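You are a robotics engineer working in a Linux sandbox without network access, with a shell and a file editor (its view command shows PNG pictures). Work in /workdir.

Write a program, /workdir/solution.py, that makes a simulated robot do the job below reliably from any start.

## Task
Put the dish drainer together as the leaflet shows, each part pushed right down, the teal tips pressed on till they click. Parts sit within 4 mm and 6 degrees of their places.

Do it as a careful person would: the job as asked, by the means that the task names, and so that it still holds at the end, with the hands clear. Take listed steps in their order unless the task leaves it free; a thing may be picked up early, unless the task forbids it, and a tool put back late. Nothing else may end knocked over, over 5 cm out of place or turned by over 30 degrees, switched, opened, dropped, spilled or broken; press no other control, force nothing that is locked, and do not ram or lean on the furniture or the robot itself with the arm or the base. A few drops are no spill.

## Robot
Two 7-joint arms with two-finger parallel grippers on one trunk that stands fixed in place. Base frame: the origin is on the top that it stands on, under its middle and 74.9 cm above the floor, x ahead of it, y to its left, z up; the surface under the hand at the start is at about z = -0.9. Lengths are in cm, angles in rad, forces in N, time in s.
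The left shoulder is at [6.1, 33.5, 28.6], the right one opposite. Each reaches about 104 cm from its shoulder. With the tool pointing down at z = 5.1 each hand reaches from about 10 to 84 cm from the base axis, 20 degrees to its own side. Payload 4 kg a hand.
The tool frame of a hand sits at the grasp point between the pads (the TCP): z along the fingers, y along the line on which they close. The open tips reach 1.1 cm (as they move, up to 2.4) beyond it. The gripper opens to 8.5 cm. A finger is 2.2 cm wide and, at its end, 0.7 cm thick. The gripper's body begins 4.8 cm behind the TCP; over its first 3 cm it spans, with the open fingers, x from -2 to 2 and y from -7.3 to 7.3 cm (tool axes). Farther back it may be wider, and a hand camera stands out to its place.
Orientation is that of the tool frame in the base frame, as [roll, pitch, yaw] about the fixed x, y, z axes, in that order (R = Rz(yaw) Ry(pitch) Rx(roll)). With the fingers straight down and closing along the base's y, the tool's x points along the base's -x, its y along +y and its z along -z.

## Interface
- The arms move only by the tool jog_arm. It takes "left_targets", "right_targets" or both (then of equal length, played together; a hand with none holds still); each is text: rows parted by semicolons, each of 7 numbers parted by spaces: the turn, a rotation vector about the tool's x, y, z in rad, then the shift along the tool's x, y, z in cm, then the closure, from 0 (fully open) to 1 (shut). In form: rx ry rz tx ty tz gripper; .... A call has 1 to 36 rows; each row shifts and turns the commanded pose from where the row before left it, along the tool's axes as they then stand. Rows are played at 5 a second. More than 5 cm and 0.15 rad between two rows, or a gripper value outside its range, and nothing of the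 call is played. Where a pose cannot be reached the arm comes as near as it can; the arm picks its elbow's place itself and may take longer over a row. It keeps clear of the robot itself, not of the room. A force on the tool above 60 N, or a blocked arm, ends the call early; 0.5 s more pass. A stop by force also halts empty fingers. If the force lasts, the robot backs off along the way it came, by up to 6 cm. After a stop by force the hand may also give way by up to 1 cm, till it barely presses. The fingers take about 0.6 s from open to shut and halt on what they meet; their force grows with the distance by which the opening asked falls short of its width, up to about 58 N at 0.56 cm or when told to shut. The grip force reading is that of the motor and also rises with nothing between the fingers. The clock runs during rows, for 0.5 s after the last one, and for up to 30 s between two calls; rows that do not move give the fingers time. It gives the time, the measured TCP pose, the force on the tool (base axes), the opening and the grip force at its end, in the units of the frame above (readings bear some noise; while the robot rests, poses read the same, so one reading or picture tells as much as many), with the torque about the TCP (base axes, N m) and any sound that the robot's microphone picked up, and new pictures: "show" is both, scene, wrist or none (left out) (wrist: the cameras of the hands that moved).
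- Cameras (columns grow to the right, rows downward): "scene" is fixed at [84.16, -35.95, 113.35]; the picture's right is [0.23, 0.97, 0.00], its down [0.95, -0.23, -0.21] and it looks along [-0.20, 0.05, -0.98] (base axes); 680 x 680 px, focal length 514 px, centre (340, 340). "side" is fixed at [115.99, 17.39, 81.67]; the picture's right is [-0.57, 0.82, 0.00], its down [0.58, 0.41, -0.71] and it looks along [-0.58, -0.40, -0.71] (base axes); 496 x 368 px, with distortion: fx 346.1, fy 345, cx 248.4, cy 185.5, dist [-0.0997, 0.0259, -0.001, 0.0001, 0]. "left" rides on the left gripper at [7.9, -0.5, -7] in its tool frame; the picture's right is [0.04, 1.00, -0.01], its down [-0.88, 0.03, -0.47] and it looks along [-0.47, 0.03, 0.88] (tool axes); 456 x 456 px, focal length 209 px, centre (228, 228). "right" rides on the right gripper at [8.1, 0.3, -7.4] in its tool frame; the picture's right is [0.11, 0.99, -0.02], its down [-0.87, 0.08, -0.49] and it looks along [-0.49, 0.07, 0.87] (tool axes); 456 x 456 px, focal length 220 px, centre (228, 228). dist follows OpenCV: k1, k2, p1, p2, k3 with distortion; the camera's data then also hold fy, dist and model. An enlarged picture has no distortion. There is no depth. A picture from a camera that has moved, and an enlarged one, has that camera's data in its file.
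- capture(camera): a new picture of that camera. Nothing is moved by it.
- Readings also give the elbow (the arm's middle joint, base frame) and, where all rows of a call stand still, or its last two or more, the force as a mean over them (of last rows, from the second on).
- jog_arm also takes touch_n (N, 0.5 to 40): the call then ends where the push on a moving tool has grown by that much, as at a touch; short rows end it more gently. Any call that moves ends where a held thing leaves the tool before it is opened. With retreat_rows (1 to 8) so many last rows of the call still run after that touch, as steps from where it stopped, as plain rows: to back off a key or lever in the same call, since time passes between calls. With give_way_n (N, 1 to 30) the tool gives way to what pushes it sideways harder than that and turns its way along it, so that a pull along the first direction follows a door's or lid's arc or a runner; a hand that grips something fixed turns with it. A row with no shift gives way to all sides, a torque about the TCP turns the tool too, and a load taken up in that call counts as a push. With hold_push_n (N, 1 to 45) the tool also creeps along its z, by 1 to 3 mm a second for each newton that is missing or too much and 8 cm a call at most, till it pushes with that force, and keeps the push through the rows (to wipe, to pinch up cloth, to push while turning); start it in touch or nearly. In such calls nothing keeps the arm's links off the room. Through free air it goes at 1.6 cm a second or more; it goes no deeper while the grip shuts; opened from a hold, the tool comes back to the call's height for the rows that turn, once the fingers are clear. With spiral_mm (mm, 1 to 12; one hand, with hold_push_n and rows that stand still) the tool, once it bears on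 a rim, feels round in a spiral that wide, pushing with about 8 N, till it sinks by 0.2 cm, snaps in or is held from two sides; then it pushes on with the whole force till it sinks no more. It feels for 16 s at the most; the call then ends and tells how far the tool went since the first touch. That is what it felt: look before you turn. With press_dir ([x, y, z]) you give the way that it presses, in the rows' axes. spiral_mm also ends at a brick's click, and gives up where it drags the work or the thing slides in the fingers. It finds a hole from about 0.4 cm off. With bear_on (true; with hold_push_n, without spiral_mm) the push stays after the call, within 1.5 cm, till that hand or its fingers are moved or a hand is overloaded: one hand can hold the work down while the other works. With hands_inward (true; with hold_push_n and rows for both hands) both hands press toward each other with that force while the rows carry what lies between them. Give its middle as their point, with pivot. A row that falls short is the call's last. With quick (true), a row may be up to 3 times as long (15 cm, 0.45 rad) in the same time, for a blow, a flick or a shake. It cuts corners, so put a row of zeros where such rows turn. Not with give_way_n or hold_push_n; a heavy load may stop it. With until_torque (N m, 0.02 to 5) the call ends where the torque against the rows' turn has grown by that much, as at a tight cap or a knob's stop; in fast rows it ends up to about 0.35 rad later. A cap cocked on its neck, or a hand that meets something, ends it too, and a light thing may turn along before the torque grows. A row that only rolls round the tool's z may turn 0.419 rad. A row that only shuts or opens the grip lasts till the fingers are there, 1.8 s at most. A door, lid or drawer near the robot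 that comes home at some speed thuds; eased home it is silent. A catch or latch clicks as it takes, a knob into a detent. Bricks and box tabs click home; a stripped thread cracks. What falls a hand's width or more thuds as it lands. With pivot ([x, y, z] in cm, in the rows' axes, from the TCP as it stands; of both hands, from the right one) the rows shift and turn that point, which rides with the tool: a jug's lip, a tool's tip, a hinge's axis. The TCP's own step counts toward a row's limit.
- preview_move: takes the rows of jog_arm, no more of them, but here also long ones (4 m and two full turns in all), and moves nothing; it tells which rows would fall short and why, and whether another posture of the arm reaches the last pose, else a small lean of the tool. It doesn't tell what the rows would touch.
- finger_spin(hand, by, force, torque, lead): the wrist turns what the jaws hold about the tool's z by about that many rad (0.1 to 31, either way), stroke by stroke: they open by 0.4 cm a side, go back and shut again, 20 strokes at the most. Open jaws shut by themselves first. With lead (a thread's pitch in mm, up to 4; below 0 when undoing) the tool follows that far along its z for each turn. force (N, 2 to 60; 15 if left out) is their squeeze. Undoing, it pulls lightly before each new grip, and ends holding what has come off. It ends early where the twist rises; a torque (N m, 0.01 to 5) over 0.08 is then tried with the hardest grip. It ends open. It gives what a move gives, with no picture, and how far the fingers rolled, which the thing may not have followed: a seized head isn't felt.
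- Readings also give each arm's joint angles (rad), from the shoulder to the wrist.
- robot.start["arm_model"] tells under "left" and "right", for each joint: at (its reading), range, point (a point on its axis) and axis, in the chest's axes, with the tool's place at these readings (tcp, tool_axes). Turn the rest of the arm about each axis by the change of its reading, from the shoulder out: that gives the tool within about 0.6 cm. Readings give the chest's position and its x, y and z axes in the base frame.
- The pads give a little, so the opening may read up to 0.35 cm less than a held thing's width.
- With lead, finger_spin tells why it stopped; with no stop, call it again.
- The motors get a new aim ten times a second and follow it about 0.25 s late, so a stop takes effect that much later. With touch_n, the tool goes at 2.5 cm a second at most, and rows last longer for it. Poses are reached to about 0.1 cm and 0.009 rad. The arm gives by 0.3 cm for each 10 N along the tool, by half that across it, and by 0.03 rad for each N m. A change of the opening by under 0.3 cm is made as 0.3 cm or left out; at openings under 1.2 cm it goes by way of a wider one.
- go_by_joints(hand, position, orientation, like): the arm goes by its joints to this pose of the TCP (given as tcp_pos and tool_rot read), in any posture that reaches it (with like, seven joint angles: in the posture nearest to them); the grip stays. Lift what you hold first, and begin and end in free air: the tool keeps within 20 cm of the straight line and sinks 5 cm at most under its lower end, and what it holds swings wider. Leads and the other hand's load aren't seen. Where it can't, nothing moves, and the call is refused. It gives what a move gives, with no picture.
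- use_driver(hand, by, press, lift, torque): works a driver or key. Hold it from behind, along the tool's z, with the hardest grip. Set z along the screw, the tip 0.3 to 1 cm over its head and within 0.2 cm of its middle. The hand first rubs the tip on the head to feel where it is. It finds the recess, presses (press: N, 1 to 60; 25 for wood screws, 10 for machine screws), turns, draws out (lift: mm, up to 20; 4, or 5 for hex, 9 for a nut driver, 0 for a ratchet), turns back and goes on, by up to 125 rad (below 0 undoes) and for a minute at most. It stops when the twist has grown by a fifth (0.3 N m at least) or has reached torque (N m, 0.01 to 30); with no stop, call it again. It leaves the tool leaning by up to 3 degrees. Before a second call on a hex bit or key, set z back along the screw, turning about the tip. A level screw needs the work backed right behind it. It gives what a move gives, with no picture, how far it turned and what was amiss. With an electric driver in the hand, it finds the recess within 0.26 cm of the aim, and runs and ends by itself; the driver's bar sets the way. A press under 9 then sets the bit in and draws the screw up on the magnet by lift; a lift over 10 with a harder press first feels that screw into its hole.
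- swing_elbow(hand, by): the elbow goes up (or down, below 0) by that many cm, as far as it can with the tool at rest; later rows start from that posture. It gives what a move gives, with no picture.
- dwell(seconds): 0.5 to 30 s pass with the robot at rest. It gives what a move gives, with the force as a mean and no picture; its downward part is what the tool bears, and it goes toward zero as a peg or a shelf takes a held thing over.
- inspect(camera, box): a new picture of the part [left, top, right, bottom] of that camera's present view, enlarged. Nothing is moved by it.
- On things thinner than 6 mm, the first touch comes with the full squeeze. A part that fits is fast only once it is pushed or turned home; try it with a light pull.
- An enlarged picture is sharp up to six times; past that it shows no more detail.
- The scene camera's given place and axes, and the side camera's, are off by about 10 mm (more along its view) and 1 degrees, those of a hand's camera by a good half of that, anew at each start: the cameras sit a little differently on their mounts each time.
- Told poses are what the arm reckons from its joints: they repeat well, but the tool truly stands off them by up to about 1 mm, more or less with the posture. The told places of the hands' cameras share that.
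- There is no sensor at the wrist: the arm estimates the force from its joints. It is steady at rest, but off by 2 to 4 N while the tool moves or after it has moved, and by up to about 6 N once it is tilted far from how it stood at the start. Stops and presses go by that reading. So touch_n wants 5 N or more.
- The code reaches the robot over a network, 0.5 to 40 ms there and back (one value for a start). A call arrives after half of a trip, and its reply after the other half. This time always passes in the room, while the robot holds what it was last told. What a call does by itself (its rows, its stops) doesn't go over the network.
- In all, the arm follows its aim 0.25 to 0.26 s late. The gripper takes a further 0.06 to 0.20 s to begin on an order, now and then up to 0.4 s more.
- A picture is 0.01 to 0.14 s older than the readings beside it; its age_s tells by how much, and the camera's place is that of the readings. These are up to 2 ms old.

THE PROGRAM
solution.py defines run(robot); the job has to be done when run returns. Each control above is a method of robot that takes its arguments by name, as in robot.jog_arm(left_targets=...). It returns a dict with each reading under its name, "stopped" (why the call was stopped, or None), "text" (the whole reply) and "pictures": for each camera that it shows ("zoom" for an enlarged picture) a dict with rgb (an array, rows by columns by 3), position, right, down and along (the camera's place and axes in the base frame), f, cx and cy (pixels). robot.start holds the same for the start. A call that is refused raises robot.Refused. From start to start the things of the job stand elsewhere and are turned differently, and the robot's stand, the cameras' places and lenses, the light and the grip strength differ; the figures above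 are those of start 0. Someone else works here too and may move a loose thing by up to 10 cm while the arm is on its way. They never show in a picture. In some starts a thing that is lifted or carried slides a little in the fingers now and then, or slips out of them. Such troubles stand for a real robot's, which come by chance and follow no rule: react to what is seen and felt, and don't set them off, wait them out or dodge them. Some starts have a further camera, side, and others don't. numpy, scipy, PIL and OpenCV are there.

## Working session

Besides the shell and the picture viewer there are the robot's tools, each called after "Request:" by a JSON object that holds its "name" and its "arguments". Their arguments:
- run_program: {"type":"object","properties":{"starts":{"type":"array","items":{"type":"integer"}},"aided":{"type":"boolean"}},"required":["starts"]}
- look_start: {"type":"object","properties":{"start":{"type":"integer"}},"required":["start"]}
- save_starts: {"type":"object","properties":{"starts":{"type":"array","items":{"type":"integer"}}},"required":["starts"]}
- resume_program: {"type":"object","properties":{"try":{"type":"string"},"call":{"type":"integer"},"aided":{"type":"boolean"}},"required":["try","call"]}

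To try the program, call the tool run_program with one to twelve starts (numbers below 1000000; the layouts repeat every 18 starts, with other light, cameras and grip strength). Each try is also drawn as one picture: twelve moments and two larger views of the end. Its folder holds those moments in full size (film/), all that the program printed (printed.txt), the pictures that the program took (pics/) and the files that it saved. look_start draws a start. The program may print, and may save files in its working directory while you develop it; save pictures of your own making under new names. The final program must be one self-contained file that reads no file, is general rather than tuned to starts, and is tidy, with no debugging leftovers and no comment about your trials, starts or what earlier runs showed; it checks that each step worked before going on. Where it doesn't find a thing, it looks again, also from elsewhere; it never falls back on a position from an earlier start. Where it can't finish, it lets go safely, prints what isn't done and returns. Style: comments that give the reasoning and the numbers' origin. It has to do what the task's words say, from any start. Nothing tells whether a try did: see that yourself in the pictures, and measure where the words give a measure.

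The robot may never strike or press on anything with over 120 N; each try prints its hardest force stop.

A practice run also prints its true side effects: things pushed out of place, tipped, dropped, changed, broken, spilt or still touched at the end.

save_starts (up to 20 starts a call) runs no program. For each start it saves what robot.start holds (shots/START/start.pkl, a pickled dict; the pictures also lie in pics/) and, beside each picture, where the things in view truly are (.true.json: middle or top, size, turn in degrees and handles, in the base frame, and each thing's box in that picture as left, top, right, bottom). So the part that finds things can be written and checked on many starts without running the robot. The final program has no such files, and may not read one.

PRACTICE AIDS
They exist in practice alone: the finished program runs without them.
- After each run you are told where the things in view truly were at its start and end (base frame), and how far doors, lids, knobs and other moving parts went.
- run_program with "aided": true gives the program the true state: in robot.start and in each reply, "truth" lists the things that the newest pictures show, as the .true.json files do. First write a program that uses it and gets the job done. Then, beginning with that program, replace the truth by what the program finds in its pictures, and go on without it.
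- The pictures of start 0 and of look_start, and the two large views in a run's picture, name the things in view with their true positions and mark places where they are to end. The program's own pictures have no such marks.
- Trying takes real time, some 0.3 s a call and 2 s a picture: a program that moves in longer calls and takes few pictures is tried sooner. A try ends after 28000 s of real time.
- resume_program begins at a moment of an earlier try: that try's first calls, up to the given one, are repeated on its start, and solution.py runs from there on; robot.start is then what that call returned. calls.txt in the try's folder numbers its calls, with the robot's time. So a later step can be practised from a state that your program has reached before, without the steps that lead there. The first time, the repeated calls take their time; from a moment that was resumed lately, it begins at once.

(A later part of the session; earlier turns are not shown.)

```bash
cd /workdir && wc -l src/* && cat src/f_robot.py
```

```text
    16 src/0_about.py
   208 src/a_geometry.py
   171 src/b_models.py
   139 src/c_views.py
   222 src/d_scene.py
   170 src/e_search.py
   365 src/f_robot.py
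   342 src/g_survey.py
   262 src/h_plan.py
   470 src/i_job.py
  2365 total


# --------------------------------------------------------------------------
# The robot: arms, paths and cameras.
# --------------------------------------------------------------------------

WIDE = 8.5              # the gripper's full opening
UPPER_ARM, FOREARM, WRIST_TO_TCP = 42.1, 31.4, 30.95    # from the arm model
ARM_FOLD, ARM_REACH = 27.0, 71.0    # shoulder to wrist, 2.5 cm short of what the elbow allows
JOINT_STIFFNESS = np.array([860.0] * 4 + [370.0] * 3)   # N m / rad, from how the tool gives under a push
AXIAL_GIVE = 0.03       # cm / N along the tool, as stated for the robot
TOUCH = 9.0             # N; the force reading is off by up to 4 N either way in motion
ROW_SHIFT, ROW_TURN, ROWS_A_CALL = 4.5, 0.14, 36    # a little under jog_arm's limits


class Trouble(Exception):
    """A step did not go as planned."""


class OutOfReach(Trouble):
    """An arm fell short of a pose in its present posture."""


def pointing_down(place, yaw, lean=0.0, roll=0.0):
    """A tool pose with the camera toward yaw; lean swings the finger tips to the camera's side."""
    return pose(place, (0, 0, yaw)) @ turned(x=np.pi) @ turned(y=lean) @ turned(x=roll)


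def upright(tool, height):
    return pointing_down((*tool[:2, 3], height), yaw_of(tool))


class Arm:
    """One arm: what it can reach, and its moves, given as poses in the base frame."""

    def __init__(self, rig, side, model, chest):
        self.rig, self.side = rig, side
        self.zero, self.limits = np.array(model["at"]), np.array(model["range"])
        self.points = apply(chest, model["point"])
        self.axes = unit(np.array(model["axis"]) @ chest[:3, :3].T)
        self.zero_tool = chest @ pose(model["tcp"], Rotation.from_matrix(np.array(model["tool_axes"]).T).as_matrix())
        self.shoulder = np.append(self.points[0, :2], self.points[1, 2])
        self.asked_opening = min(self.opening, WIDE)
        # Rows add to the commanded pose, which is not told. It is kept here as the running
        # mean of the readings, each of which scatters round it by some 0.4 mm.
        self.aim, self.readings_in_aim = self.tool, 1

    def reading(self, name):
        return self.rig.state[f"{self.side}_{name}"]

    @property
    def tool(self):
        return pose(self.reading("tcp_pos"), Rotation.from_euler("xyz", self.reading("tool_rot")).as_matrix())

    @property
    def joints(self):
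        return np.array(self.reading("joint angles"))

    @property
    def opening(self):
        return self.reading("gripper_width")

    # ---- Kinematics

    def chain(self, joints):
        """The tool's pose and each joint's point and axis at these angles."""
        frame, points, axes = np.eye(4), [], []
        for point, axis, change in zip(self.points, self.axes, joints - self.zero):
            points.append(apply(frame, point))
            axes.append(frame[:3, :3] @ axis)
            turn = cv2.Rodrigues(axis * change)[0]
            frame = frame @ pose(point - turn @ point, turn)
        return frame @ self.zero_tool, np.array(points), np.array(axes)

    def slope(self, joints):
        """The tool's pose, and how it shifts (m) and turns for each radian of each joint."""
        tool, points, axes = self.chain(joints)
        return tool, np.r_[np.cross(axes, tool[:3, 3] - points).T / 100, axes.T]

    def bearing(self, place):
        return np.arctan2(*(np.asarray(place)[1::-1] - self.shoulder[1::-1]))

    def twist(self, tool):
        """The camera's yaw off straight outward; the last joint is about mid-range at 0."""
        return wrap(yaw_of(tool) - self.bearing(tool[:3, 3]))

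    def stretch(self, tool):
        return length(apply(tool, [0, 0, -WRIST_TO_TCP]) - self.shoulder)

    def reaches(self, tool):
        """Whether no joint is near its end, and the upper arm rises enough to pass over a leaflet."""
        if abs(self.twist(tool)) > 2.6 or length((self.within_reach(tool) - tool)[:3, 3]) > 0.15:
            return False
        joints = self.upright_posture(tool)
        return joints[1] < 1.2 and (abs(joints[4:]) < self.limits[4:, 1] - 0.15).all()

    def within_reach(self, tool):
        """The pose, shifted level toward or away from the shoulder if the arm needs that."""
        *level, height = apply(tool, [0, 0, -WRIST_TO_TCP]) - self.shoulder
        nearest, farthest = np.sqrt(np.maximum(np.square([ARM_FOLD, ARM_REACH]) - height ** 2, 24 ** 2))
        level, outward = np.array(level), unit(tool[:2, 3] - self.shoulder[:2])
        shift = outward * max(nearest - level @ outward, 0) - unit(level) * max(length(level) - farthest, 0)
        return pose((*shift, 0)) @ tool

    def upright_posture(self, tool):
        """The joint angles for a pose, with the elbow straight up and the forearm least rolled."""
        wrist = apply(tool, [0, 0, -WRIST_TO_TCP])
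        span, bearing, links = self.stretch(tool), self.bearing(wrist), np.array([UPPER_ARM, FOREARM])
        corners = np.arccos(np.clip((links ** 2 + span ** 2 - links[::-1] ** 2) / (2 * links * span), -1, 1))
        upper, fore = np.arccos((wrist - self.shoulder)[2] / span) + corners * [-1, 1]      # from the vertical
        hand = turned(y=-fore) @ turned(z=-bearing) @ tool
        roll = wrap(2 * np.arctan2(hand[1, 2], hand[0, 2])) / 2
        hand, sense = turned(z=-roll) @ hand, np.sign(self.axes[0, 2])     # the arms are mirror images
        return np.array([sense * bearing, upper, 0, fore - upper, -sense * roll,
                         np.arctan2(hand[0, 2], hand[2, 2]), sense * np.arctan2(hand[1, 0], -hand[1, 1])])

    def sag(self, joints):
        """How much higher the elbow could stand with the hand where it is."""
        shoulder, elbow, wrist = self.chain(joints)[1][[1, 3, 5]]
        line = unit(wrist - shoulder)
        spoke = elbow - shoulder - (elbow - shoulder) @ line * line
        return length(spoke) * length(line[:2]) - spoke[2]

    def postures(self, path, joints=None):
        """The joint angles along a path; like the controller, by the least joint motion."""
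        joints, out = self.joints if joints is None else joints, []
        for goal in path:
            for _ in range(3):
                tool, slope = self.slope(joints)
                miss = np.r_[(goal[:3, 3] - tool[:3, 3]) / 100, turn_of(goal @ inverse(tool))]
                joints = joints + slope.T @ np.linalg.solve(slope @ slope.T + 1e-5 * np.eye(6), miss)
            out.append(joints)
        return np.array(out)

    def skeleton(self, joints):
        """Points along the arm, from the shoulder to the finger tips and out to the camera."""
        tool, points, _ = self.chain(joints)
        corners = [points[1], points[3], points[5], tool[:3, 3], apply(tool, [7, 0, -10])]
        return np.concatenate([np.linspace(a, b, 7) for a, b in zip(corners, corners[1:])])

    def path(self, goals, start=None, pace=ROW_SHIFT):
        """Poses one row apart through the goals. Yaw turns the way round that the last joint allows."""
        poses, here = [], self.aim if start is None else start
        for goal in goals:
            spin = (self.twist(goal) + self.bearing(goal[:3, 3])) - (self.twist(here) + self.bearing(here[:3, 3]))
            if abs(wrap(spin)) < 0.2:
                spin = wrap(spin)
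            rest = turn_of(inverse(here) @ turned(z=-spin) @ goal)
            shift = goal[:3, 3] - here[:3, 3]
            count = int(np.ceil(max(length(shift) / pace, (abs(spin) + length(rest)) / ROW_TURN, 1e-6)))
            poses += [pose(here[:3, 3] + share * shift, (turned(z=share * spin) @ here @ turned(*share * rest))[:3, :3])
                      for share in np.arange(1, count + 1) / count]
            here = goal
        return poses

    # ---- Motion

    def play(self, poses, **options):
        """Command the poses, one a row. Returns why that was stopped, or None."""
        steps = [inverse(a) @ b for a, b in zip([self.aim] + poses, poses)]
        rows = [" ".join(f"{v:.5f}" for v in (*turn_of(step), *step[:3, 3], 1 - self.asked_opening / WIDE))
                for step in steps]
        self.aim = poses[-1]
        for first in range(0, len(rows), ROWS_A_CALL):
            targets = {f"{self.side}_targets": "; ".join(rows[first:first + ROWS_A_CALL])}
            stopped = self.rig.call("jog_arm", **targets, **options)["stopped"]
            if stopped:
                self.aim, self.readings_in_aim = self.tool, 0
                return stopped
        return None

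    def move(self, *goals, opening=None, pace=ROW_SHIFT, rest=0):
        """Go through free air by the goals, then rest for some rows."""
        if opening is not None:
            self.asked_opening = float(np.clip(opening, 0, WIDE))
        poses = self.path(goals or [self.aim], pace=pace)
        poses += poses[-1:] * rest
        while poses:
            # Left to itself the elbow drifts sideways and down on long turns, so these are broken to raise it.
            sags = map(self.sag, self.postures(poses))
            count = next((i for i, sag in enumerate(sags) if i > 5 and sag > 7), len(poses))
            stopped, poses = self.play(poses[:count]), poses[count:]
            miss = inverse(self.aim) @ self.tool
            self.readings_in_aim = 1 if length(miss[:3, 3]) > 0.25 else min(self.readings_in_aim + 1, 6)
            self.aim = self.aim @ pose(miss[:3, 3] / self.readings_in_aim, turn_of(miss) / self.readings_in_aim)
            if stopped:
                raise Trouble(f"the {self.side} arm {stopped}")
            if length(miss[:3, 3]) > 1.5 or length(turn_of(miss)) > 0.06:
                self.aim, self.readings_in_aim = self.tool, 1
                raise OutOfReach(f"the {self.side} arm did not reach its goal")
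            if count > 5 and self.sag(self.joints) > 4:
                D("  SWING", self.side, "%.1f" % self.sag(self.joints), self.joints)
                self.rig.call("swing_elbow", hand=self.side, by=self.sag(self.joints))
                D("  swung", "%.1f" % self.sag(self.joints), self.joints, (self.tool - self.aim)[:3, 3])

    def settle(self, goal):
        """After a stop the commanded pose is unknown: read it off, then go to the goal from there."""
        for _ in range(0 if self.readings_in_aim else 2):
            self.move(goal)

    def lower(self, goal, way=UP, pace=0.5):
        """Come down a line to a goal or to a touch. Returns by how much the tool stays short.

        Friction in the joints can pass for a touch, so only a second stop at the same spot counts.
        """
        short = np.inf
        while stopped := self.play(self.path([goal], pace=pace), touch_n=TOUCH):
            if "blocked" in stopped:
                raise Trouble(f"the {self.side} arm {stopped}")
            last, short = short, (self.tool - goal)[:3, 3] @ way
            self.aim = pose(short * way) @ goal     # a stop leaves the commanded pose on its line
            if short > last - 0.15 or short < 0.1:
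                return min(short, last)
        return (self.tool - goal)[:3, 3] @ way

    def give(self):
        """How the tool shifts and turns for each newton that holds it up: the joints are like springs."""
        tool, slope = self.slope(self.joints)
        shift, turn = (slope @ (slope[2] / JOINT_STIFFNESS)).reshape(2, 3)
        return 100 * shift + AXIAL_GIVE * tool[2, 2] * tool[:3, 2], turn

    @property
    def push(self):
        """The downward force, told by how far the tool is held up from its aim."""
        return (self.tool - self.aim)[2, 3] / self.give()[0][2]

    def bear(self, line, force, sink=0.0):
        """Push straight down with a force, on work that is expected to sink by so much under it.

        The arm gives sideways too, by some 8 mm at 30 N, which would cock a part. So the aim is
        set off by just that, and the tool stays on the vertical through the pose given as line.
        """
        shift, turn = self.give()
        place = np.append(line[:2, 3], self.tool[2, 3] - sink)
        if stopped := self.play(self.path([pose(place - force * shift, (turned(*-force * turn) @ line)[:3, :3])], pace=0.6)):
            raise Trouble(f"the {self.side} arm {stopped}")

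    def travel(self, goal, height, **settings):
        """Go up to a height if below it, across with the hand upright, and down to the goal."""
        over = [self.within_reach(upright(end, height)) for end in (self.aim, goal) if end[2, 3] < height - 0.5]
        try:
            self.move(*over, goal, rest=1, **settings)
        except OutOfReach:      # a joint has wound up; going by the joints may sink by 5 cm
            if self.aim[2, 3] < height - 0.5:
                self.unwind(self.within_reach(upright(self.aim, height + 5)))
            self.unwind(self.within_reach(upright(goal, max(height + 5, goal[2, 3]))))
            self.move(goal, rest=1)

    def grip(self, opening):
        self.asked_opening = float(np.clip(opening, 0, WIDE))
        self.play([self.aim] * 2)

    def unwind(self, tool):
        """Go to a pose by the joints, ending with the elbow up and the wrist untwisted."""
        reply = self.rig.call("go_by_joints", hand=self.side, position=tool[:3, 3].tolist(),
                              orientation=Rotation.from_matrix(tool[:3, :3]).as_euler("xyz").tolist(),
                              like=self.upright_posture(tool).tolist())
        self.aim, self.readings_in_aim = self.tool, 1
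        if reply["stopped"]:
            raise Trouble(f"the {self.side} arm stopped: {reply['stopped']}")

    # ---- Looking

    def looking_at(self, target, eye, yaw):
        """The tool pose that puts the camera at eye and has the target clear of the fingers."""
        bracket = self.rig.scene.brackets[self.side]
        way = apply(turned(z=-yaw), unit(np.asarray(target) - eye))
        # The camera itself looks 0.5 rad toward the fingers; the free part of its picture is
        # centred 0.2 rad short of that. Sideways its wide angle covers half of the slant.
        lean = np.clip(np.arctan2(way[0], -way[2]) + 0.3, -0.55, 0.75)
        tool = pointing_down((0, 0, 0), yaw, lean, 0.5 * np.arcsin(way[1]))
        return pose(eye - apply(tool, bracket[:3, 3])) @ tool


class Rig:
    """The robot with its latest readings."""

    def __init__(self, robot, scene):
        self.robot, self.scene, self.state = robot, scene, dict(robot.start)
        chest = pose(self.state["chest position"])
        self.arms = {side: Arm(self, side, robot.start["arm_model"][side], chest) for side in ("left", "right")}
        self.lenses = {side: View(robot.start["pictures"][side], side, scene.mounts, None, None) for side in self.arms}
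        self.last_views = {}
        self.clicks = 0     # how many the microphone has picked up
        for side, arm in self.arms.items():
            scene.brackets[side] = inverse(arm.tool) @ self.lenses[side].told

    def other(self, arm):
        return self.arms["left" if arm.side == "right" else "right"]

    def nearest(self, point):
        """Both arms, the one nearer to a point first."""
        return sorted(self.arms.values(), key=lambda arm: length(point - arm.shoulder))

    def frame_of(self, thing):
        return self.arms[thing.hand].tool @ thing.frame if thing.hand else thing.frame

    def call(self, name, **arguments):
        """Use one of the robot's controls, and note what it reports."""
        try:
            reply = getattr(self.robot, name)(**arguments)
        except self.robot.Refused as refusal:
            raise Trouble(f"{name} was refused: {refusal}") from refusal
        self.state.update(reply)
        self.clicks += any(sound in str(reply.get("heard")) for sound in ("snap", "click"))
        return reply

    def shape(self):
        """Both arms as they stand, a millimetre stouter, to tell what they hide."""
        shapes = []
        for side, arm in self.arms.items():
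            _, points, _ = arm.chain(arm.joints)
            shapes += [self.scene.hand(side, arm.opening).at(arm.tool),
                       Shape.of([rod(points[a], points[b], 6, ROUGH) for a, b in ((1, 3), (3, 5))])]
        whole = Shape.joined(shapes)
        whole.half = whole.half + 0.1
        return whole

    def lens(self, camera):
        """The camera's whole field as it now stands."""
        self.lenses[camera].told = self.arms[camera].tool @ self.scene.brackets[camera]
        return self.lenses[camera]

    def sees(self, camera, point):
        """Whether a point is well within a camera's field, with no part of the robot close before it."""
        lens = self.lens(camera)
        ring = point + 6 * np.array([[0, 0, 0], [1, 0, 0], [-1, 0, 0], [0, 1, 0], [0, -1, 0], [0, 0, 2]])
        own_hand = self.scene.hand(camera, self.arms[camera].opening).at(self.arms[camera].tool)
        hidden = own_hand.cast(lens.eye, unit(ring - lens.eye))[0] >= 0
        return bool(lens.holds(lens.project(ring), 10).all() and not hidden.any())

    def look(self, camera, points=None, margin=1.0, finest=None):
        """Enlarged views that hold the points (or the whole field).

        With finest, the part is split into tiles till a pixel spans no more than that many cm.
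        """
        lens = self.lens(camera)
        size = np.array(lens.rgb.shape[1::-1], float)
        low, high, depth = np.zeros(2), size, 50.0
        if points is not None:
            depths = apply(inverse(lens.frame), points)[:, 2]
            if depths.min() < 1:
                return []
            pixels, depth = lens.project(points), np.median(depths)
            low = np.maximum(pixels.min(0) - margin * lens.f / depth, 0)
            high = np.minimum(pixels.max(0) + margin * lens.f / depth, size)
            if (high - low).min() < 4:
                return []
        side = min((high - low).max(), size.min())
        if finest:
            side /= np.ceil(side * depth / lens.f / size.min() / finest)
        counts = np.ceil((high - low) / side - 0.01).astype(int)
        side = np.clip(side * 1.04, size.max() / 6, size.min())     # sharp up to six times
        views, tools, robot = [], {name: arm.tool for name, arm in self.arms.items()}, self.shape()
        for tile in np.ndindex(*counts):
            corner = np.clip(low + (high - low) * (np.array(tile) + 0.5) / counts - side / 2, 0, size - side)
            reply = self.call("inspect", camera=camera, box=[int(v) for v in (*corner, *corner + side)])
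            views.append(View(reply["pictures"]["zoom"], camera, self.scene.mounts, tools, robot))
        last = self.last_views.get(camera)
        for view in views:
            view.station = camera, self.state["t"]
            if last and abs(view.told - last.told).max() < 0.05:    # the arm has not moved, nor has its error
                view.shift = last.shift
            self.last_views[camera] = view
        return views
```

```bash
cd /workdir && cat src/i_job.py
```

```text
# --------------------------------------------------------------------------
# The job.
# --------------------------------------------------------------------------

# Pushes grow stage by stage (N). Push fits take up to 36 N, but the pads may slip from 18 to
# 30 N on, so the hardest stages are left to pressing on a part's top. A tip is so short that
# slipping pads would cock it: it is only set on its peg, and always clicked home from above.
PUSHES = (12, 20, 26, 31, 37, 44)
LIGHT_PUSH, FIRM, GRIPPED = 12, 20, 31  # to set a tip on; the least for other parts; the most through the pads
HOVER = 0.7                 # the gap at which a held part is lined up with its place
ATTEMPTS = 12               # for each place; a fallen part may take three


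class Job:
    """The assembly, from the first look to the last."""

    def __init__(self, robot):
        self.scene = Scene()
        self.rig = Rig(robot, self.scene)
        self.survey, self.planner = Survey(self.rig), Planner(self.rig)
        self.places = self.scene.places
        self.worker = None      # the arm that is at work while the other watches
        self.held = None        # the plan by which a part is being held
        self.doubt = None       # a spot where things are not as they were believed to be

    # ---- The course of the job

    def assemble(self):
        """Fill the places in their order, until a last look finds every part at home."""
        self.survey.begin()
        for _ in range(3):
            for place in self.places:
                self.fill(place)
            self.look_over()
            if all(place.part for place in self.places):
                return

    def fill(self, place):
        """Keep at a place, through mishaps, until its part is at home."""
        for _ in range(ATTEMPTS):
            if place.part:
                return
            try:
                self.attempt(place)
            except Trouble as trouble:
                print(f"Trying anew, as {trouble}.")
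                D("TROUBLE", trouble)
                if isinstance(trouble, OutOfReach):
                    self.worker = None      # so that both arms set out from their home postures
        if not place.part:
            raise Trouble(f"a {place.kind} could not be fitted")

    def attempt(self, place):
        """Do the next thing that brings a part nearer to its place."""
        scene, retry = self.scene, self.held
        self.recover()
        started = [part for part in scene.loose(place.kind) if place.holds(scene, part.frame, askew=0.7)]
        if started and place.holds(scene, started[0].frame) and not self.held and not place.tamped:
            place.tamped = True     # if that does not help, the part is taken out again
            # A tip that has not clicked stands 2.5 to 4 mm high.
            return self.check(started[0], place, 0.35 if self.tamp(started[0], place) else 0.17)
        if not self.held:
            plan = self.choose(place, started or scene.loose(place.kind))
            self.take(plan, place)
            if not place.holds(scene, plan.goal):
                return self.set_down(plan.goal @ plan.put)
        part, place.tried, place.tamped = self.held.part, True, False
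        try:
            home = self.insert(place)
        except Trouble:
            if self.held is retry and self.holding():   # it failed twice in this grasp
                self.planner.shunned.append(retry.goal @ retry.put)
                self.put_aside()
            raise
        self.let_go()
        return self.check(part, place, 0.2 if home else -1)

    def holding(self):
        """Whether the fingers still have something between them; the thinnest wall is 0.28 cm."""
        return self.held is not None and self.held.arm.opening > 0.15

    def recover(self):
        """Lift the hands clear after a mishap, and find out anew where things are."""
        if self.held and not self.holding():
            D("  DROPPED at", self.held.arm.tool[:3, 3])
            self.doubt = (self.rig.frame_of(self.held.part) @ self.scene.middle(self.held.part.kind))[:3, 3]
            self.scene.things.remove(self.held.part)
            self.held = None
        for arm in self.rig.arms.values():
            try:
                self.lift(arm)
            except OutOfReach:
                self.survey.park(arm)
        if self.doubt is not None:
            spot, self.doubt, self.worker = self.doubt, None, None
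            self.survey.recount(spot)
            D("  missing", {kind: self.survey.missing(kind) for kind in KIT if self.survey.missing(kind)})

    def look_over(self):
        """Look at the whole drainer from several sides, and reopen any place whose part is not at home."""
        scene, self.worker = self.scene, None
        arm = self.rig.nearest(scene.base.frame[:3, 3])[0]
        points = self.points(scene.base, *(place.part for place in self.places))
        views = self.survey.views_from(arm, SEARCH_STATIONS, points, 0.06)
        self.survey.follow_base(views)
        for place in self.places[::-1]:
            part = place.part
            # A tip hides its peg's top, and so tells for both.
            covered = part.kind == "peg" and any(other.on is place and other.part for other in self.places)
            if not covered and self.seating(part, place, views) > 0.35:
                print(f"A {part.kind} is not at home.")
                D("  FINAL", part.kind)
                part.place = place.part = None
                self.doubt = part.frame[:3, 3]

    def finish(self):
        """Put down what is held, take the hands away, and tell what is left to do."""
        steps = [self.put_aside] * self.holding()
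        for arm in self.rig.arms.values():
            steps += [functools.partial(self.lift, arm)] * bool(self.scene.things)
            steps += [functools.partial(self.survey.park, arm)]
        for step in steps:
            try:
                step()
            except Trouble as trouble:
                print(f"While clearing up, {trouble}.")
        left = collections.Counter(place.kind for place in self.places if not place.part)
        print("Not fitted: " + ", ".join(f"{count} x {kind}" for kind, count in left.items()) if left
              else "The dish drainer is put together.")

    # ---- Getting about

    def points(self, *things):
        return np.concatenate([self.scene.shape(thing, self.rig.frame_of(thing)).corners() for thing in things])

    def load(self, arm):
        return self.held.part if self.held and self.held.arm is arm else None

    def lift(self, arm):
        """Go straight up till hand and load are clear, slowly at first to leave a socket."""
        rise = (self.planner.lifted(arm.aim, self.load(arm)) - arm.aim)[2, 3]
        if rise > 0.5:
            arm.move(raised(arm.aim, min(rise, 2.5)), pace=0.8)
        if rise > 2.5:
            arm.move(arm.within_reach(raised(arm.aim, rise - 2.5)), pace=2.5)

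    def carry(self, arm, tool):
        """Take the load, just clear of everything, to above a tool pose."""
        self.lift(arm)
        height = arm.aim[2, 3]      # it turns with the hand upright, which keeps the joints off their ends
        path = arm.path([upright(arm.aim, height), upright(tool, height), raised(tool, height - tool[2, 3])], pace=3)
        arm.move(*(arm.within_reach(self.planner.lifted(step, self.load(arm))) for step in path), pace=3.5, rest=1)

    def engage(self, plan, place):
        """Make a plan's arm the worker, and send the other to where it is out of the way and can watch."""
        watcher = self.rig.other(plan.arm)
        if plan.arm is not self.worker:
            self.survey.park(watcher)
            self.survey.park(plan.arm)
            self.worker = plan.arm
        if self.held or place.holds(self.scene, plan.goal):
            self.post_watcher(plan, place, self.planner.lifted(self.rig.frame_of(plan.part) @ plan.pick))
        else:
            self.survey.park(watcher)

    def post_watcher(self, plan, place, *by_way_of):
        """Have the other arm look at a place, clear of the worker's way there."""
        watcher = self.rig.other(plan.arm)
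        home, up = place.frame(self.scene), pose((place.depth * self.scene.scale + HOVER) * UP)
        tool = self.home_tool(place) if self.held else home @ plan.put
        lookout = self.planner.lookout(watcher, plan.part, up @ home, [*by_way_of, up @ tool])
        if length((lookout - watcher.aim)[:3, 3]) > 1:
            D("  lookout", len(by_way_of), lookout[:3, 3])
            watcher.travel(lookout, OVER_LEAFLET, opening=WIDE)

    def reach_for(self, arm, tool):
        """Bring the wide open hand to above a pose; from afar, over the leaflet."""
        arm.asked_opening = WIDE
        if arm.aim[2, 3] > OVER_LEAFLET - 3:
            arm.travel(arm.within_reach(self.planner.lifted(tool)), OVER_LEAFLET)
        else:
            self.carry(arm, tool)

    # ---- Taking a part

    def plans(self, goal, parts):
        """Ways to get on with one of the parts, ever less welcome; None for each that is not possible."""
        scene, direct = self.scene, self.planner.plan(parts, goal)
        if direct and direct.cost < AWKWARD:
            yield direct
        self.worker, spot = None, functools.cache(self.survey.free_spot)
        for rank, part in itertools.product((0, 1), parts):
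            D("  RELAY", rank)
            relay = self.planner.relay(part, goal, spot(self.rig.nearest(scene.centre(part))[rank]))
            if relay:   # it is of no use if taking the part is the awkward bit
                yield direct if direct and direct.cost < relay.cost + 3 else relay
        yield direct
        in_the_way = [other for part in parts for other in scene.loose() if other not in parts
                      and scene.shape(part).distance(scene.balls([other], 1)[:, :3]).min() < 2.5]
        for part in parts + in_the_way:
            D("  REMOVAL", part.kind)
            yield self.planner.removal(part, spot(self.rig.nearest(scene.centre(part))[0]))

    def choose(self, place, parts):
        """Plan to take one of the parts to its place or, failing that, something to a free spot first."""
        plan = next(filter(None, self.plans(place.frame(self.scene), parts)), None)
        if not plan:
            self.doubt = (parts[0] if parts else self.scene.base).frame[:3, 3]
            raise Trouble(f"no {place.kind} was found that can be taken")
        D("=== PLAN", self.places.index(place), plan.part.kind, plan.arm.side, "cost %.1f" % plan.cost, "at", plan.part.frame[:3, 3], "lean %.2f %.2f" % tuple(np.arccos(np.clip([-(plan.part.frame @ plan.pick)[2, 2], -(plan.goal @ plan.put)[2, 2]], -1, 1))), "open %.1f" % plan.opening, plan.grasp.contact)
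        return plan

    def take(self, plan, place):
        """Look at a part from above and again from close by, since it may be moved meanwhile, and grip it."""
        scene, arm, part = self.scene, plan.arm, plan.part
        self.engage(plan, place)
        self.doubt = scene.centre(part)
        self.planner.shunned.append(part.frame @ plan.pick)     # until it has worked
        self.reach_for(arm, before(part.frame @ plan.pick))
        views = self.rig.look(arm.side, self.points(part), 2)
        self.verify(part, views, views)
        if not self.survey.fresh:
            self.verify_neighbours(part, arm)
        near = before(part.frame @ plan.pick)
        arm.move(arm.within_reach(self.planner.lifted(near)), opening=plan.opening, rest=2)
        if arm.lower(near) < 0.4:
            latest = self.rig.look(arm.side, self.points(part), 2)
            self.verify(part, latest + views, latest)
        tool, self.survey.fresh = part.frame @ plan.pick, False
        if (length((arm.tool - near)[:3, 3]) > 0.5 or arm.lower(before(tool, 0)) > 0.4
                or arm.lower(tool, -tool[:3, 2]) > 0.3):
            raise Trouble(f"the hand met something on its way down to the {part.kind}")
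        if has_fallen(part.frame):      # every tenth of a millimetre counts here, so feel for the floor
            arm.lower(raised(tool, -0.35), pace=0.15)
        else:
            arm.settle(tool)
        arm.grip(0)
        D("gripped", arm.opening, "of %.2f" % plan.grasp.width, arm.reading("force"), (inverse(tool) @ arm.tool)[:3, 3])
        if abs(arm.opening - plan.grasp.width) > 0.25:
            arm.grip(plan.opening)
            arm.move(before(tool, 0), pace=1)
            raise Trouble(f"the fingers missed the {part.kind}")
        # The fingers draw the part onto their middle; along the pads it stays where it was.
        part.frame = pose((inverse(arm.tool) @ tool)[:3, 3] * [1, 0, 1]) @ inverse(plan.pick)
        part.hand, self.held, self.doubt = arm.side, plan, None
        self.planner.shunned.pop()

    def verify(self, part, views, latest):
        """Refine a loose part's pose; one view tells little along its line of sight, so it may only move a little."""
        last = part.frame
        self.scene.fit({part: settling(part, 0.03, 0.003, 0.002, 0.01)}, views, [0.4] + FROM_NEAR)
        share, count = self.scene.match(part, latest)
        D("pre-grasp", round(share, 2), count, (part.frame - last)[:3, 3], turn_of(part.frame @ inverse(last)))
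        # A glint can take half of the edges from one view, so it only overrules a search if it shows next to none.
        gone = count >= 15 and share < (0.3 if self.survey.fresh else FOUND)
        if gone and self.survey.fresh:
            self.scene.things.remove(part)
        if gone or length(((part.frame - last) @ self.scene.middle(part.kind))[:3, 3]) > 0.7:
            raise Trouble(f"the {part.kind} is no longer where it was")

    def verify_neighbours(self, part, arm):
        """See that the parts among which the hand is to go down still stand where the plan took them to be."""
        scene = self.scene
        around = [other for other in scene.loose()
                  if other is not part and length((other.frame - part.frame)[:2, 3]) < 14]
        views = self.rig.look(arm.side, self.points(*around), 2) if around else []
        for other in around:
            last = other.frame
            share, count = scene.fit({other: settling(other, 0.03)}, views, [0.4] + FROM_NEAR[:2])[other]
            other.frame = last
            if count >= 40 and share < 0.4:
                raise Trouble(f"a {other.kind} near the {part.kind} has been moved")

    # ---- Fitting a held part

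    def insert(self, place):
        """Put the held part into its place and push. Returns whether that seemed to take it home."""
        scene, plan = self.scene, self.held
        arm, height, is_tip = plan.arm, place.depth * scene.scale + HOVER, place.kind == "tip"
        if arm is not self.worker:
            self.engage(plan, place)
        for _ in range(3):      # the base may be moved while the arm is on its way
            home = place.frame(scene)
            self.carry(arm, home @ plan.put)
            self.post_watcher(plan, place)
            self.watch_base()
            if length((place.frame(scene) - home)[:3, 3]) < 1:
                break
        self.sight(place)
        for aside in [(0, 0), (0, 0), (0.15, 0), (-0.15, 0), (0, 0.12), (0, -0.12)]:
            for _ in range(3):
                arm.move(raised(self.home_tool(place), height), pace=1.5, rest=1)
                self.sight(place)
                if length((self.home_tool(place) - arm.tool)[:2, 3]) < 0.25:
                    break
            home = pose((*aside, 0)) @ self.home_tool(place)
            arm.move(raised(home, height))
            clicks = self.rig.clicks
            short = self.press(arm, home, place, GRIPPED)
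            # A tip rests on its peg until it clicks; the other parts have to be well past their mouths.
            if short < height - HOVER + (0.2 if is_tip else -0.5):
                return not is_tip or self.rig.clicks > clicks
            D("  RETRY")
            arm.move(raised(home, height), pace=0.5)
        raise Trouble(f"the {place.kind} does not go in")

    def both_views(self, points, finest=None):
        """Pictures from both hands. The worker's comes first, so that fits go by its reckoning."""
        return [view for arm in (self.worker, self.rig.other(self.worker))
                for view in self.rig.look(arm.side, points, 3, finest)]

    def watch_base(self):
        """Follow the base with both cameras; if it is not at its place, over their whole fields."""
        if not (self.survey.follow_base(self.both_views(self.points(self.scene.base)))
                or self.survey.follow_base(self.both_views(None, finest=0.13))):
            self.doubt = self.scene.base.frame[:3, 3]
            raise Trouble("the base is no longer where it was")

    def home_tool(self, place):
        """The tool pose that has the held part at home."""
        part = self.held.part
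        return place.frame(self.scene, self.rig.frame_of(part)) @ inverse(part.frame)

    def sight(self, place):
        """Measure the part in the hand and its place in the same two pictures, so that most errors cancel."""
        scene, part, host = self.scene, self.held.part, place.host(self.scene)
        points = np.r_[self.points(part), [raised(place.frame(scene), place.depth - 2)[:3, 3]]]
        views = self.both_views(points)
        contact, believed = pose(self.held.grasp.contact), part.frame

        def play(slide, swivel):    # between flat pads a part can only slide and swivel
            return np.array([slide, 0.03, slide, 0.02, swivel, 0.01]), inverse(part.frame) @ contact

        def fit_all(reaches, hunt=()):
            free = {host: leeway(0.2, 0.05, 0.02, 0.02), scene.base: leeway(0.3, 0.05, 1e-4, 0.01),
                    part: play(0.2, 0.06)}
            return scene.fit(free, views, reaches, sway=0.1, hunt=hunt)

        result = fit_all([0.4] + FROM_NEAR, [part])
        # It may have slid by more than a fit can follow. So it is tried all over the pads, and
        # another pose wins if it shows clearly more edges.
        fits = [(evidence(*result[part]) + 3 + 0.05 * result[part][1], part.frame)]
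        for x, z, swivel in itertools.product((-1, 0, 1), (-1.6, -0.8, 0, 0.8), (-0.17, 0.17)):
            part.frame = about(contact, pose((x, 0, z), (0, swivel, 0))) @ believed
            fits.append((evidence(*scene.fit({part: play(0.35, 0.12)}, views, [0.2], hunt=[part])[part]), part.frame))
        part.frame = max(fits, key=lambda fit: fit[0])[1]
        if part.frame is not fits[0][1]:
            D("  SLID", result[part], fits[0][0], max(fit[0] for fit in fits))
            result = fit_all(FROM_NEAR)
        D("  sight", len(views), self.worker.opening, *["%s %.2f/%d" % (t.kind, *result[t]) for t in result], (inverse(contact) @ part.frame @ inverse(believed) @ contact)[:3, 3].round(2), turn_of(part.frame @ inverse(believed)))
        if result[host][0] < FOUND:
            self.doubt = host.frame[:3, 3]
            raise Trouble(f"the {host.kind} is not seen where it was")
        if result[part][0] < FOUND:
            part.frame = believed
            raise Trouble(f"the {part.kind} is not seen in the hand")

    def press(self, arm, home, place, most):
        """Come down onto the work and push ever harder: till it is home, till the pads slip, or up to a force.

        Returns how far the tool stays above the home pose.
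        """
        clicks, is_tip = self.rig.clicks, place.kind == "tip"
        # A stop by touch jolts the hand by 3 mm, so a tip is met in the small steps of the push.
        start = place.depth * self.scene.scale + 0.25 if is_tip else -1.5
        short = arm.lower(raised(home, start), pace=0.3) + start
        slipping = 0.05 if is_tip else min(short, 0) - 0.5
        D("  touch %.2f" % short, (arm.tool - home)[:3, 3], arm.reading("force"))
        for _ in range(40):
            arm.bear(home, max(arm.push, 0) + (2 if is_tip else 5), 0.05)
            short = (arm.tool - home)[2, 3]
            D("  push %.0f" % arm.push, (arm.tool - home)[:3, 3], arm.reading("force"), arm.opening, turn_of(arm.tool @ inverse(home)))
            done = self.rig.clicks > clicks if is_tip else self.held and arm.push > FIRM and short < 0.3
            if done or arm.push > most or short < slipping - 0.5 * (not self.held):
                break
        for _ in range(4):      # the work may spring back, and must not do so when it is let go
            if arm.push > 0.7:
                arm.bear(home, 0)
                D("  ease %.1f" % arm.push, (arm.tool - home)[:3, 3], arm.reading("force"))
        if self.held and not self.holding():
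            raise Trouble(f"the {place.kind} has left the fingers")
        return short

    def let_go(self):
        """Open the fingers a little and draw them back along themselves."""
        arm, part = self.held.arm, self.held.part
        part.frame, part.hand = self.rig.frame_of(part), None
        arm.grip(max(self.held.grasp.width, arm.opening) + LET_GO)
        self.held, self.doubt = None, part.frame[:3, 3]     # until it has been seen there
        arm.move(before(arm.aim, 0), before(arm.aim, 1.3), pace=1.1)
        arm.move(arm.within_reach(raised(self.planner.lifted(arm.aim), 2.5)), pace=3)
        arm.grip(WIDE)

    def tamp(self, part, place):
        """Press a part that is not fully home on its top with the finger tips. Returns as insert does."""
        scene = self.scene
        opening = 4.6 * scene.scale if part.kind == "holder" else 0     # one finger on each long wall
        top = pointing_down((0, 0, HEIGHT[part.kind] * scene.scale + finger_reach(opening) + 0.3), np.pi / 2)
        plan = self.planner.plan([part], place.frame(scene), ways=[Grasp(0, top, UP, opening)])
        D("=== TAMP", self.places.index(place), part.kind, plan and plan.arm.side)
        if not plan:
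            raise Trouble(f"the top of the {part.kind} cannot be reached")
        self.engage(plan, place)
        self.reach_for(plan.arm, plan.goal @ plan.put)
        self.post_watcher(plan, place)
        self.check(part, place, -1)
        home = raised(place.frame(scene) @ plan.put, -0.3)
        plan.arm.move(self.planner.lifted(home), opening=opening, rest=4)
        clicks = self.rig.clicks
        self.press(plan.arm, home, place, max(PUSHES))
        plan.arm.move(raised(self.planner.lifted(home), 2.5), pace=2)
        plan.arm.grip(WIDE)
        return place.kind != "tip" or self.rig.clicks > clicks

    def seating(self, part, place, views):
        """How high a part stands in its place; infinitely, if it is not seen there."""
        scene = self.scene
        share = self.survey.fit_seated(part, place, views)[0]
        D("  CHECK %.2f" % share, 0, (inverse(place.frame(scene, part.frame)) @ part.frame @ scene.middle(part.kind) - scene.middle(part.kind))[:3, 3], "tilt %.3f" % tilt_of(part.frame), part.kind, "base", scene.base.frame[:3, 3])
        # Half of the divider's edges are lost against the holder's dark inside.
        seen = share > FOUND * (0.5 if part.kind == "divider" else 1) and place.holds(scene, part.frame)
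        return (part.frame - place.frame(scene))[2, 3] if seen else np.inf

    def check(self, part, place, allowed):
        """See that a part stands in its place, and count it as fitted if it is no higher than allowed."""
        scene = self.scene
        high = np.clip((part.frame - place.frame(scene))[2, 3], 0, place.depth)
        self.watch_base()
        part.frame = raised(place.frame(scene, part.frame), high)
        high = self.seating(part, place, self.both_views(self.points(part)))
        if high == np.inf:
            self.doubt = part.frame[:3, 3]
            raise Trouble(f"the {part.kind} does not stand in its place")
        self.doubt = None
        if high < allowed:
            part.frame, part.place, place.part = place.frame(scene, part.frame), place, part

    # ---- Putting a part down

    def set_down(self, tool):
        """Lower the held part onto the table, where the tool has about this pose, and let go."""
        arm = self.held.arm
        self.carry(arm, tool)
        short = arm.lower(raised(tool, 1))
        if short < 0.3:
            short = arm.lower(raised(tool, -1.5), pace=0.15) - 1.5
        D("  set down", short)
        arm.move(raised(arm.aim, 0.2), pace=0.2)    # takes the touch's push off
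        self.let_go()

    def put_aside(self):
        """Put the held part on a free spot just as it is held, to take it afresh or to give up."""
        plan, self.worker = self.held, None
        self.lift(plan.arm)
        spot = self.survey.free_spot(plan.arm)
        turn = pointing_down(spot, plan.arm.bearing(spot)) @ plan.part.frame
        self.set_down(plan.arm.within_reach(self.planner.resting(plan.part, spot, turn) @ inverse(plan.part.frame)))


def run(robot):
    """Do the job; however it ends, leave the hands empty and clear, and tell what is not done."""
    job = Job(robot)
    try:
        job.assemble()
    except Trouble as trouble:
        print(f"Giving up, as {trouble}.")
    finally:
        job.finish()
```

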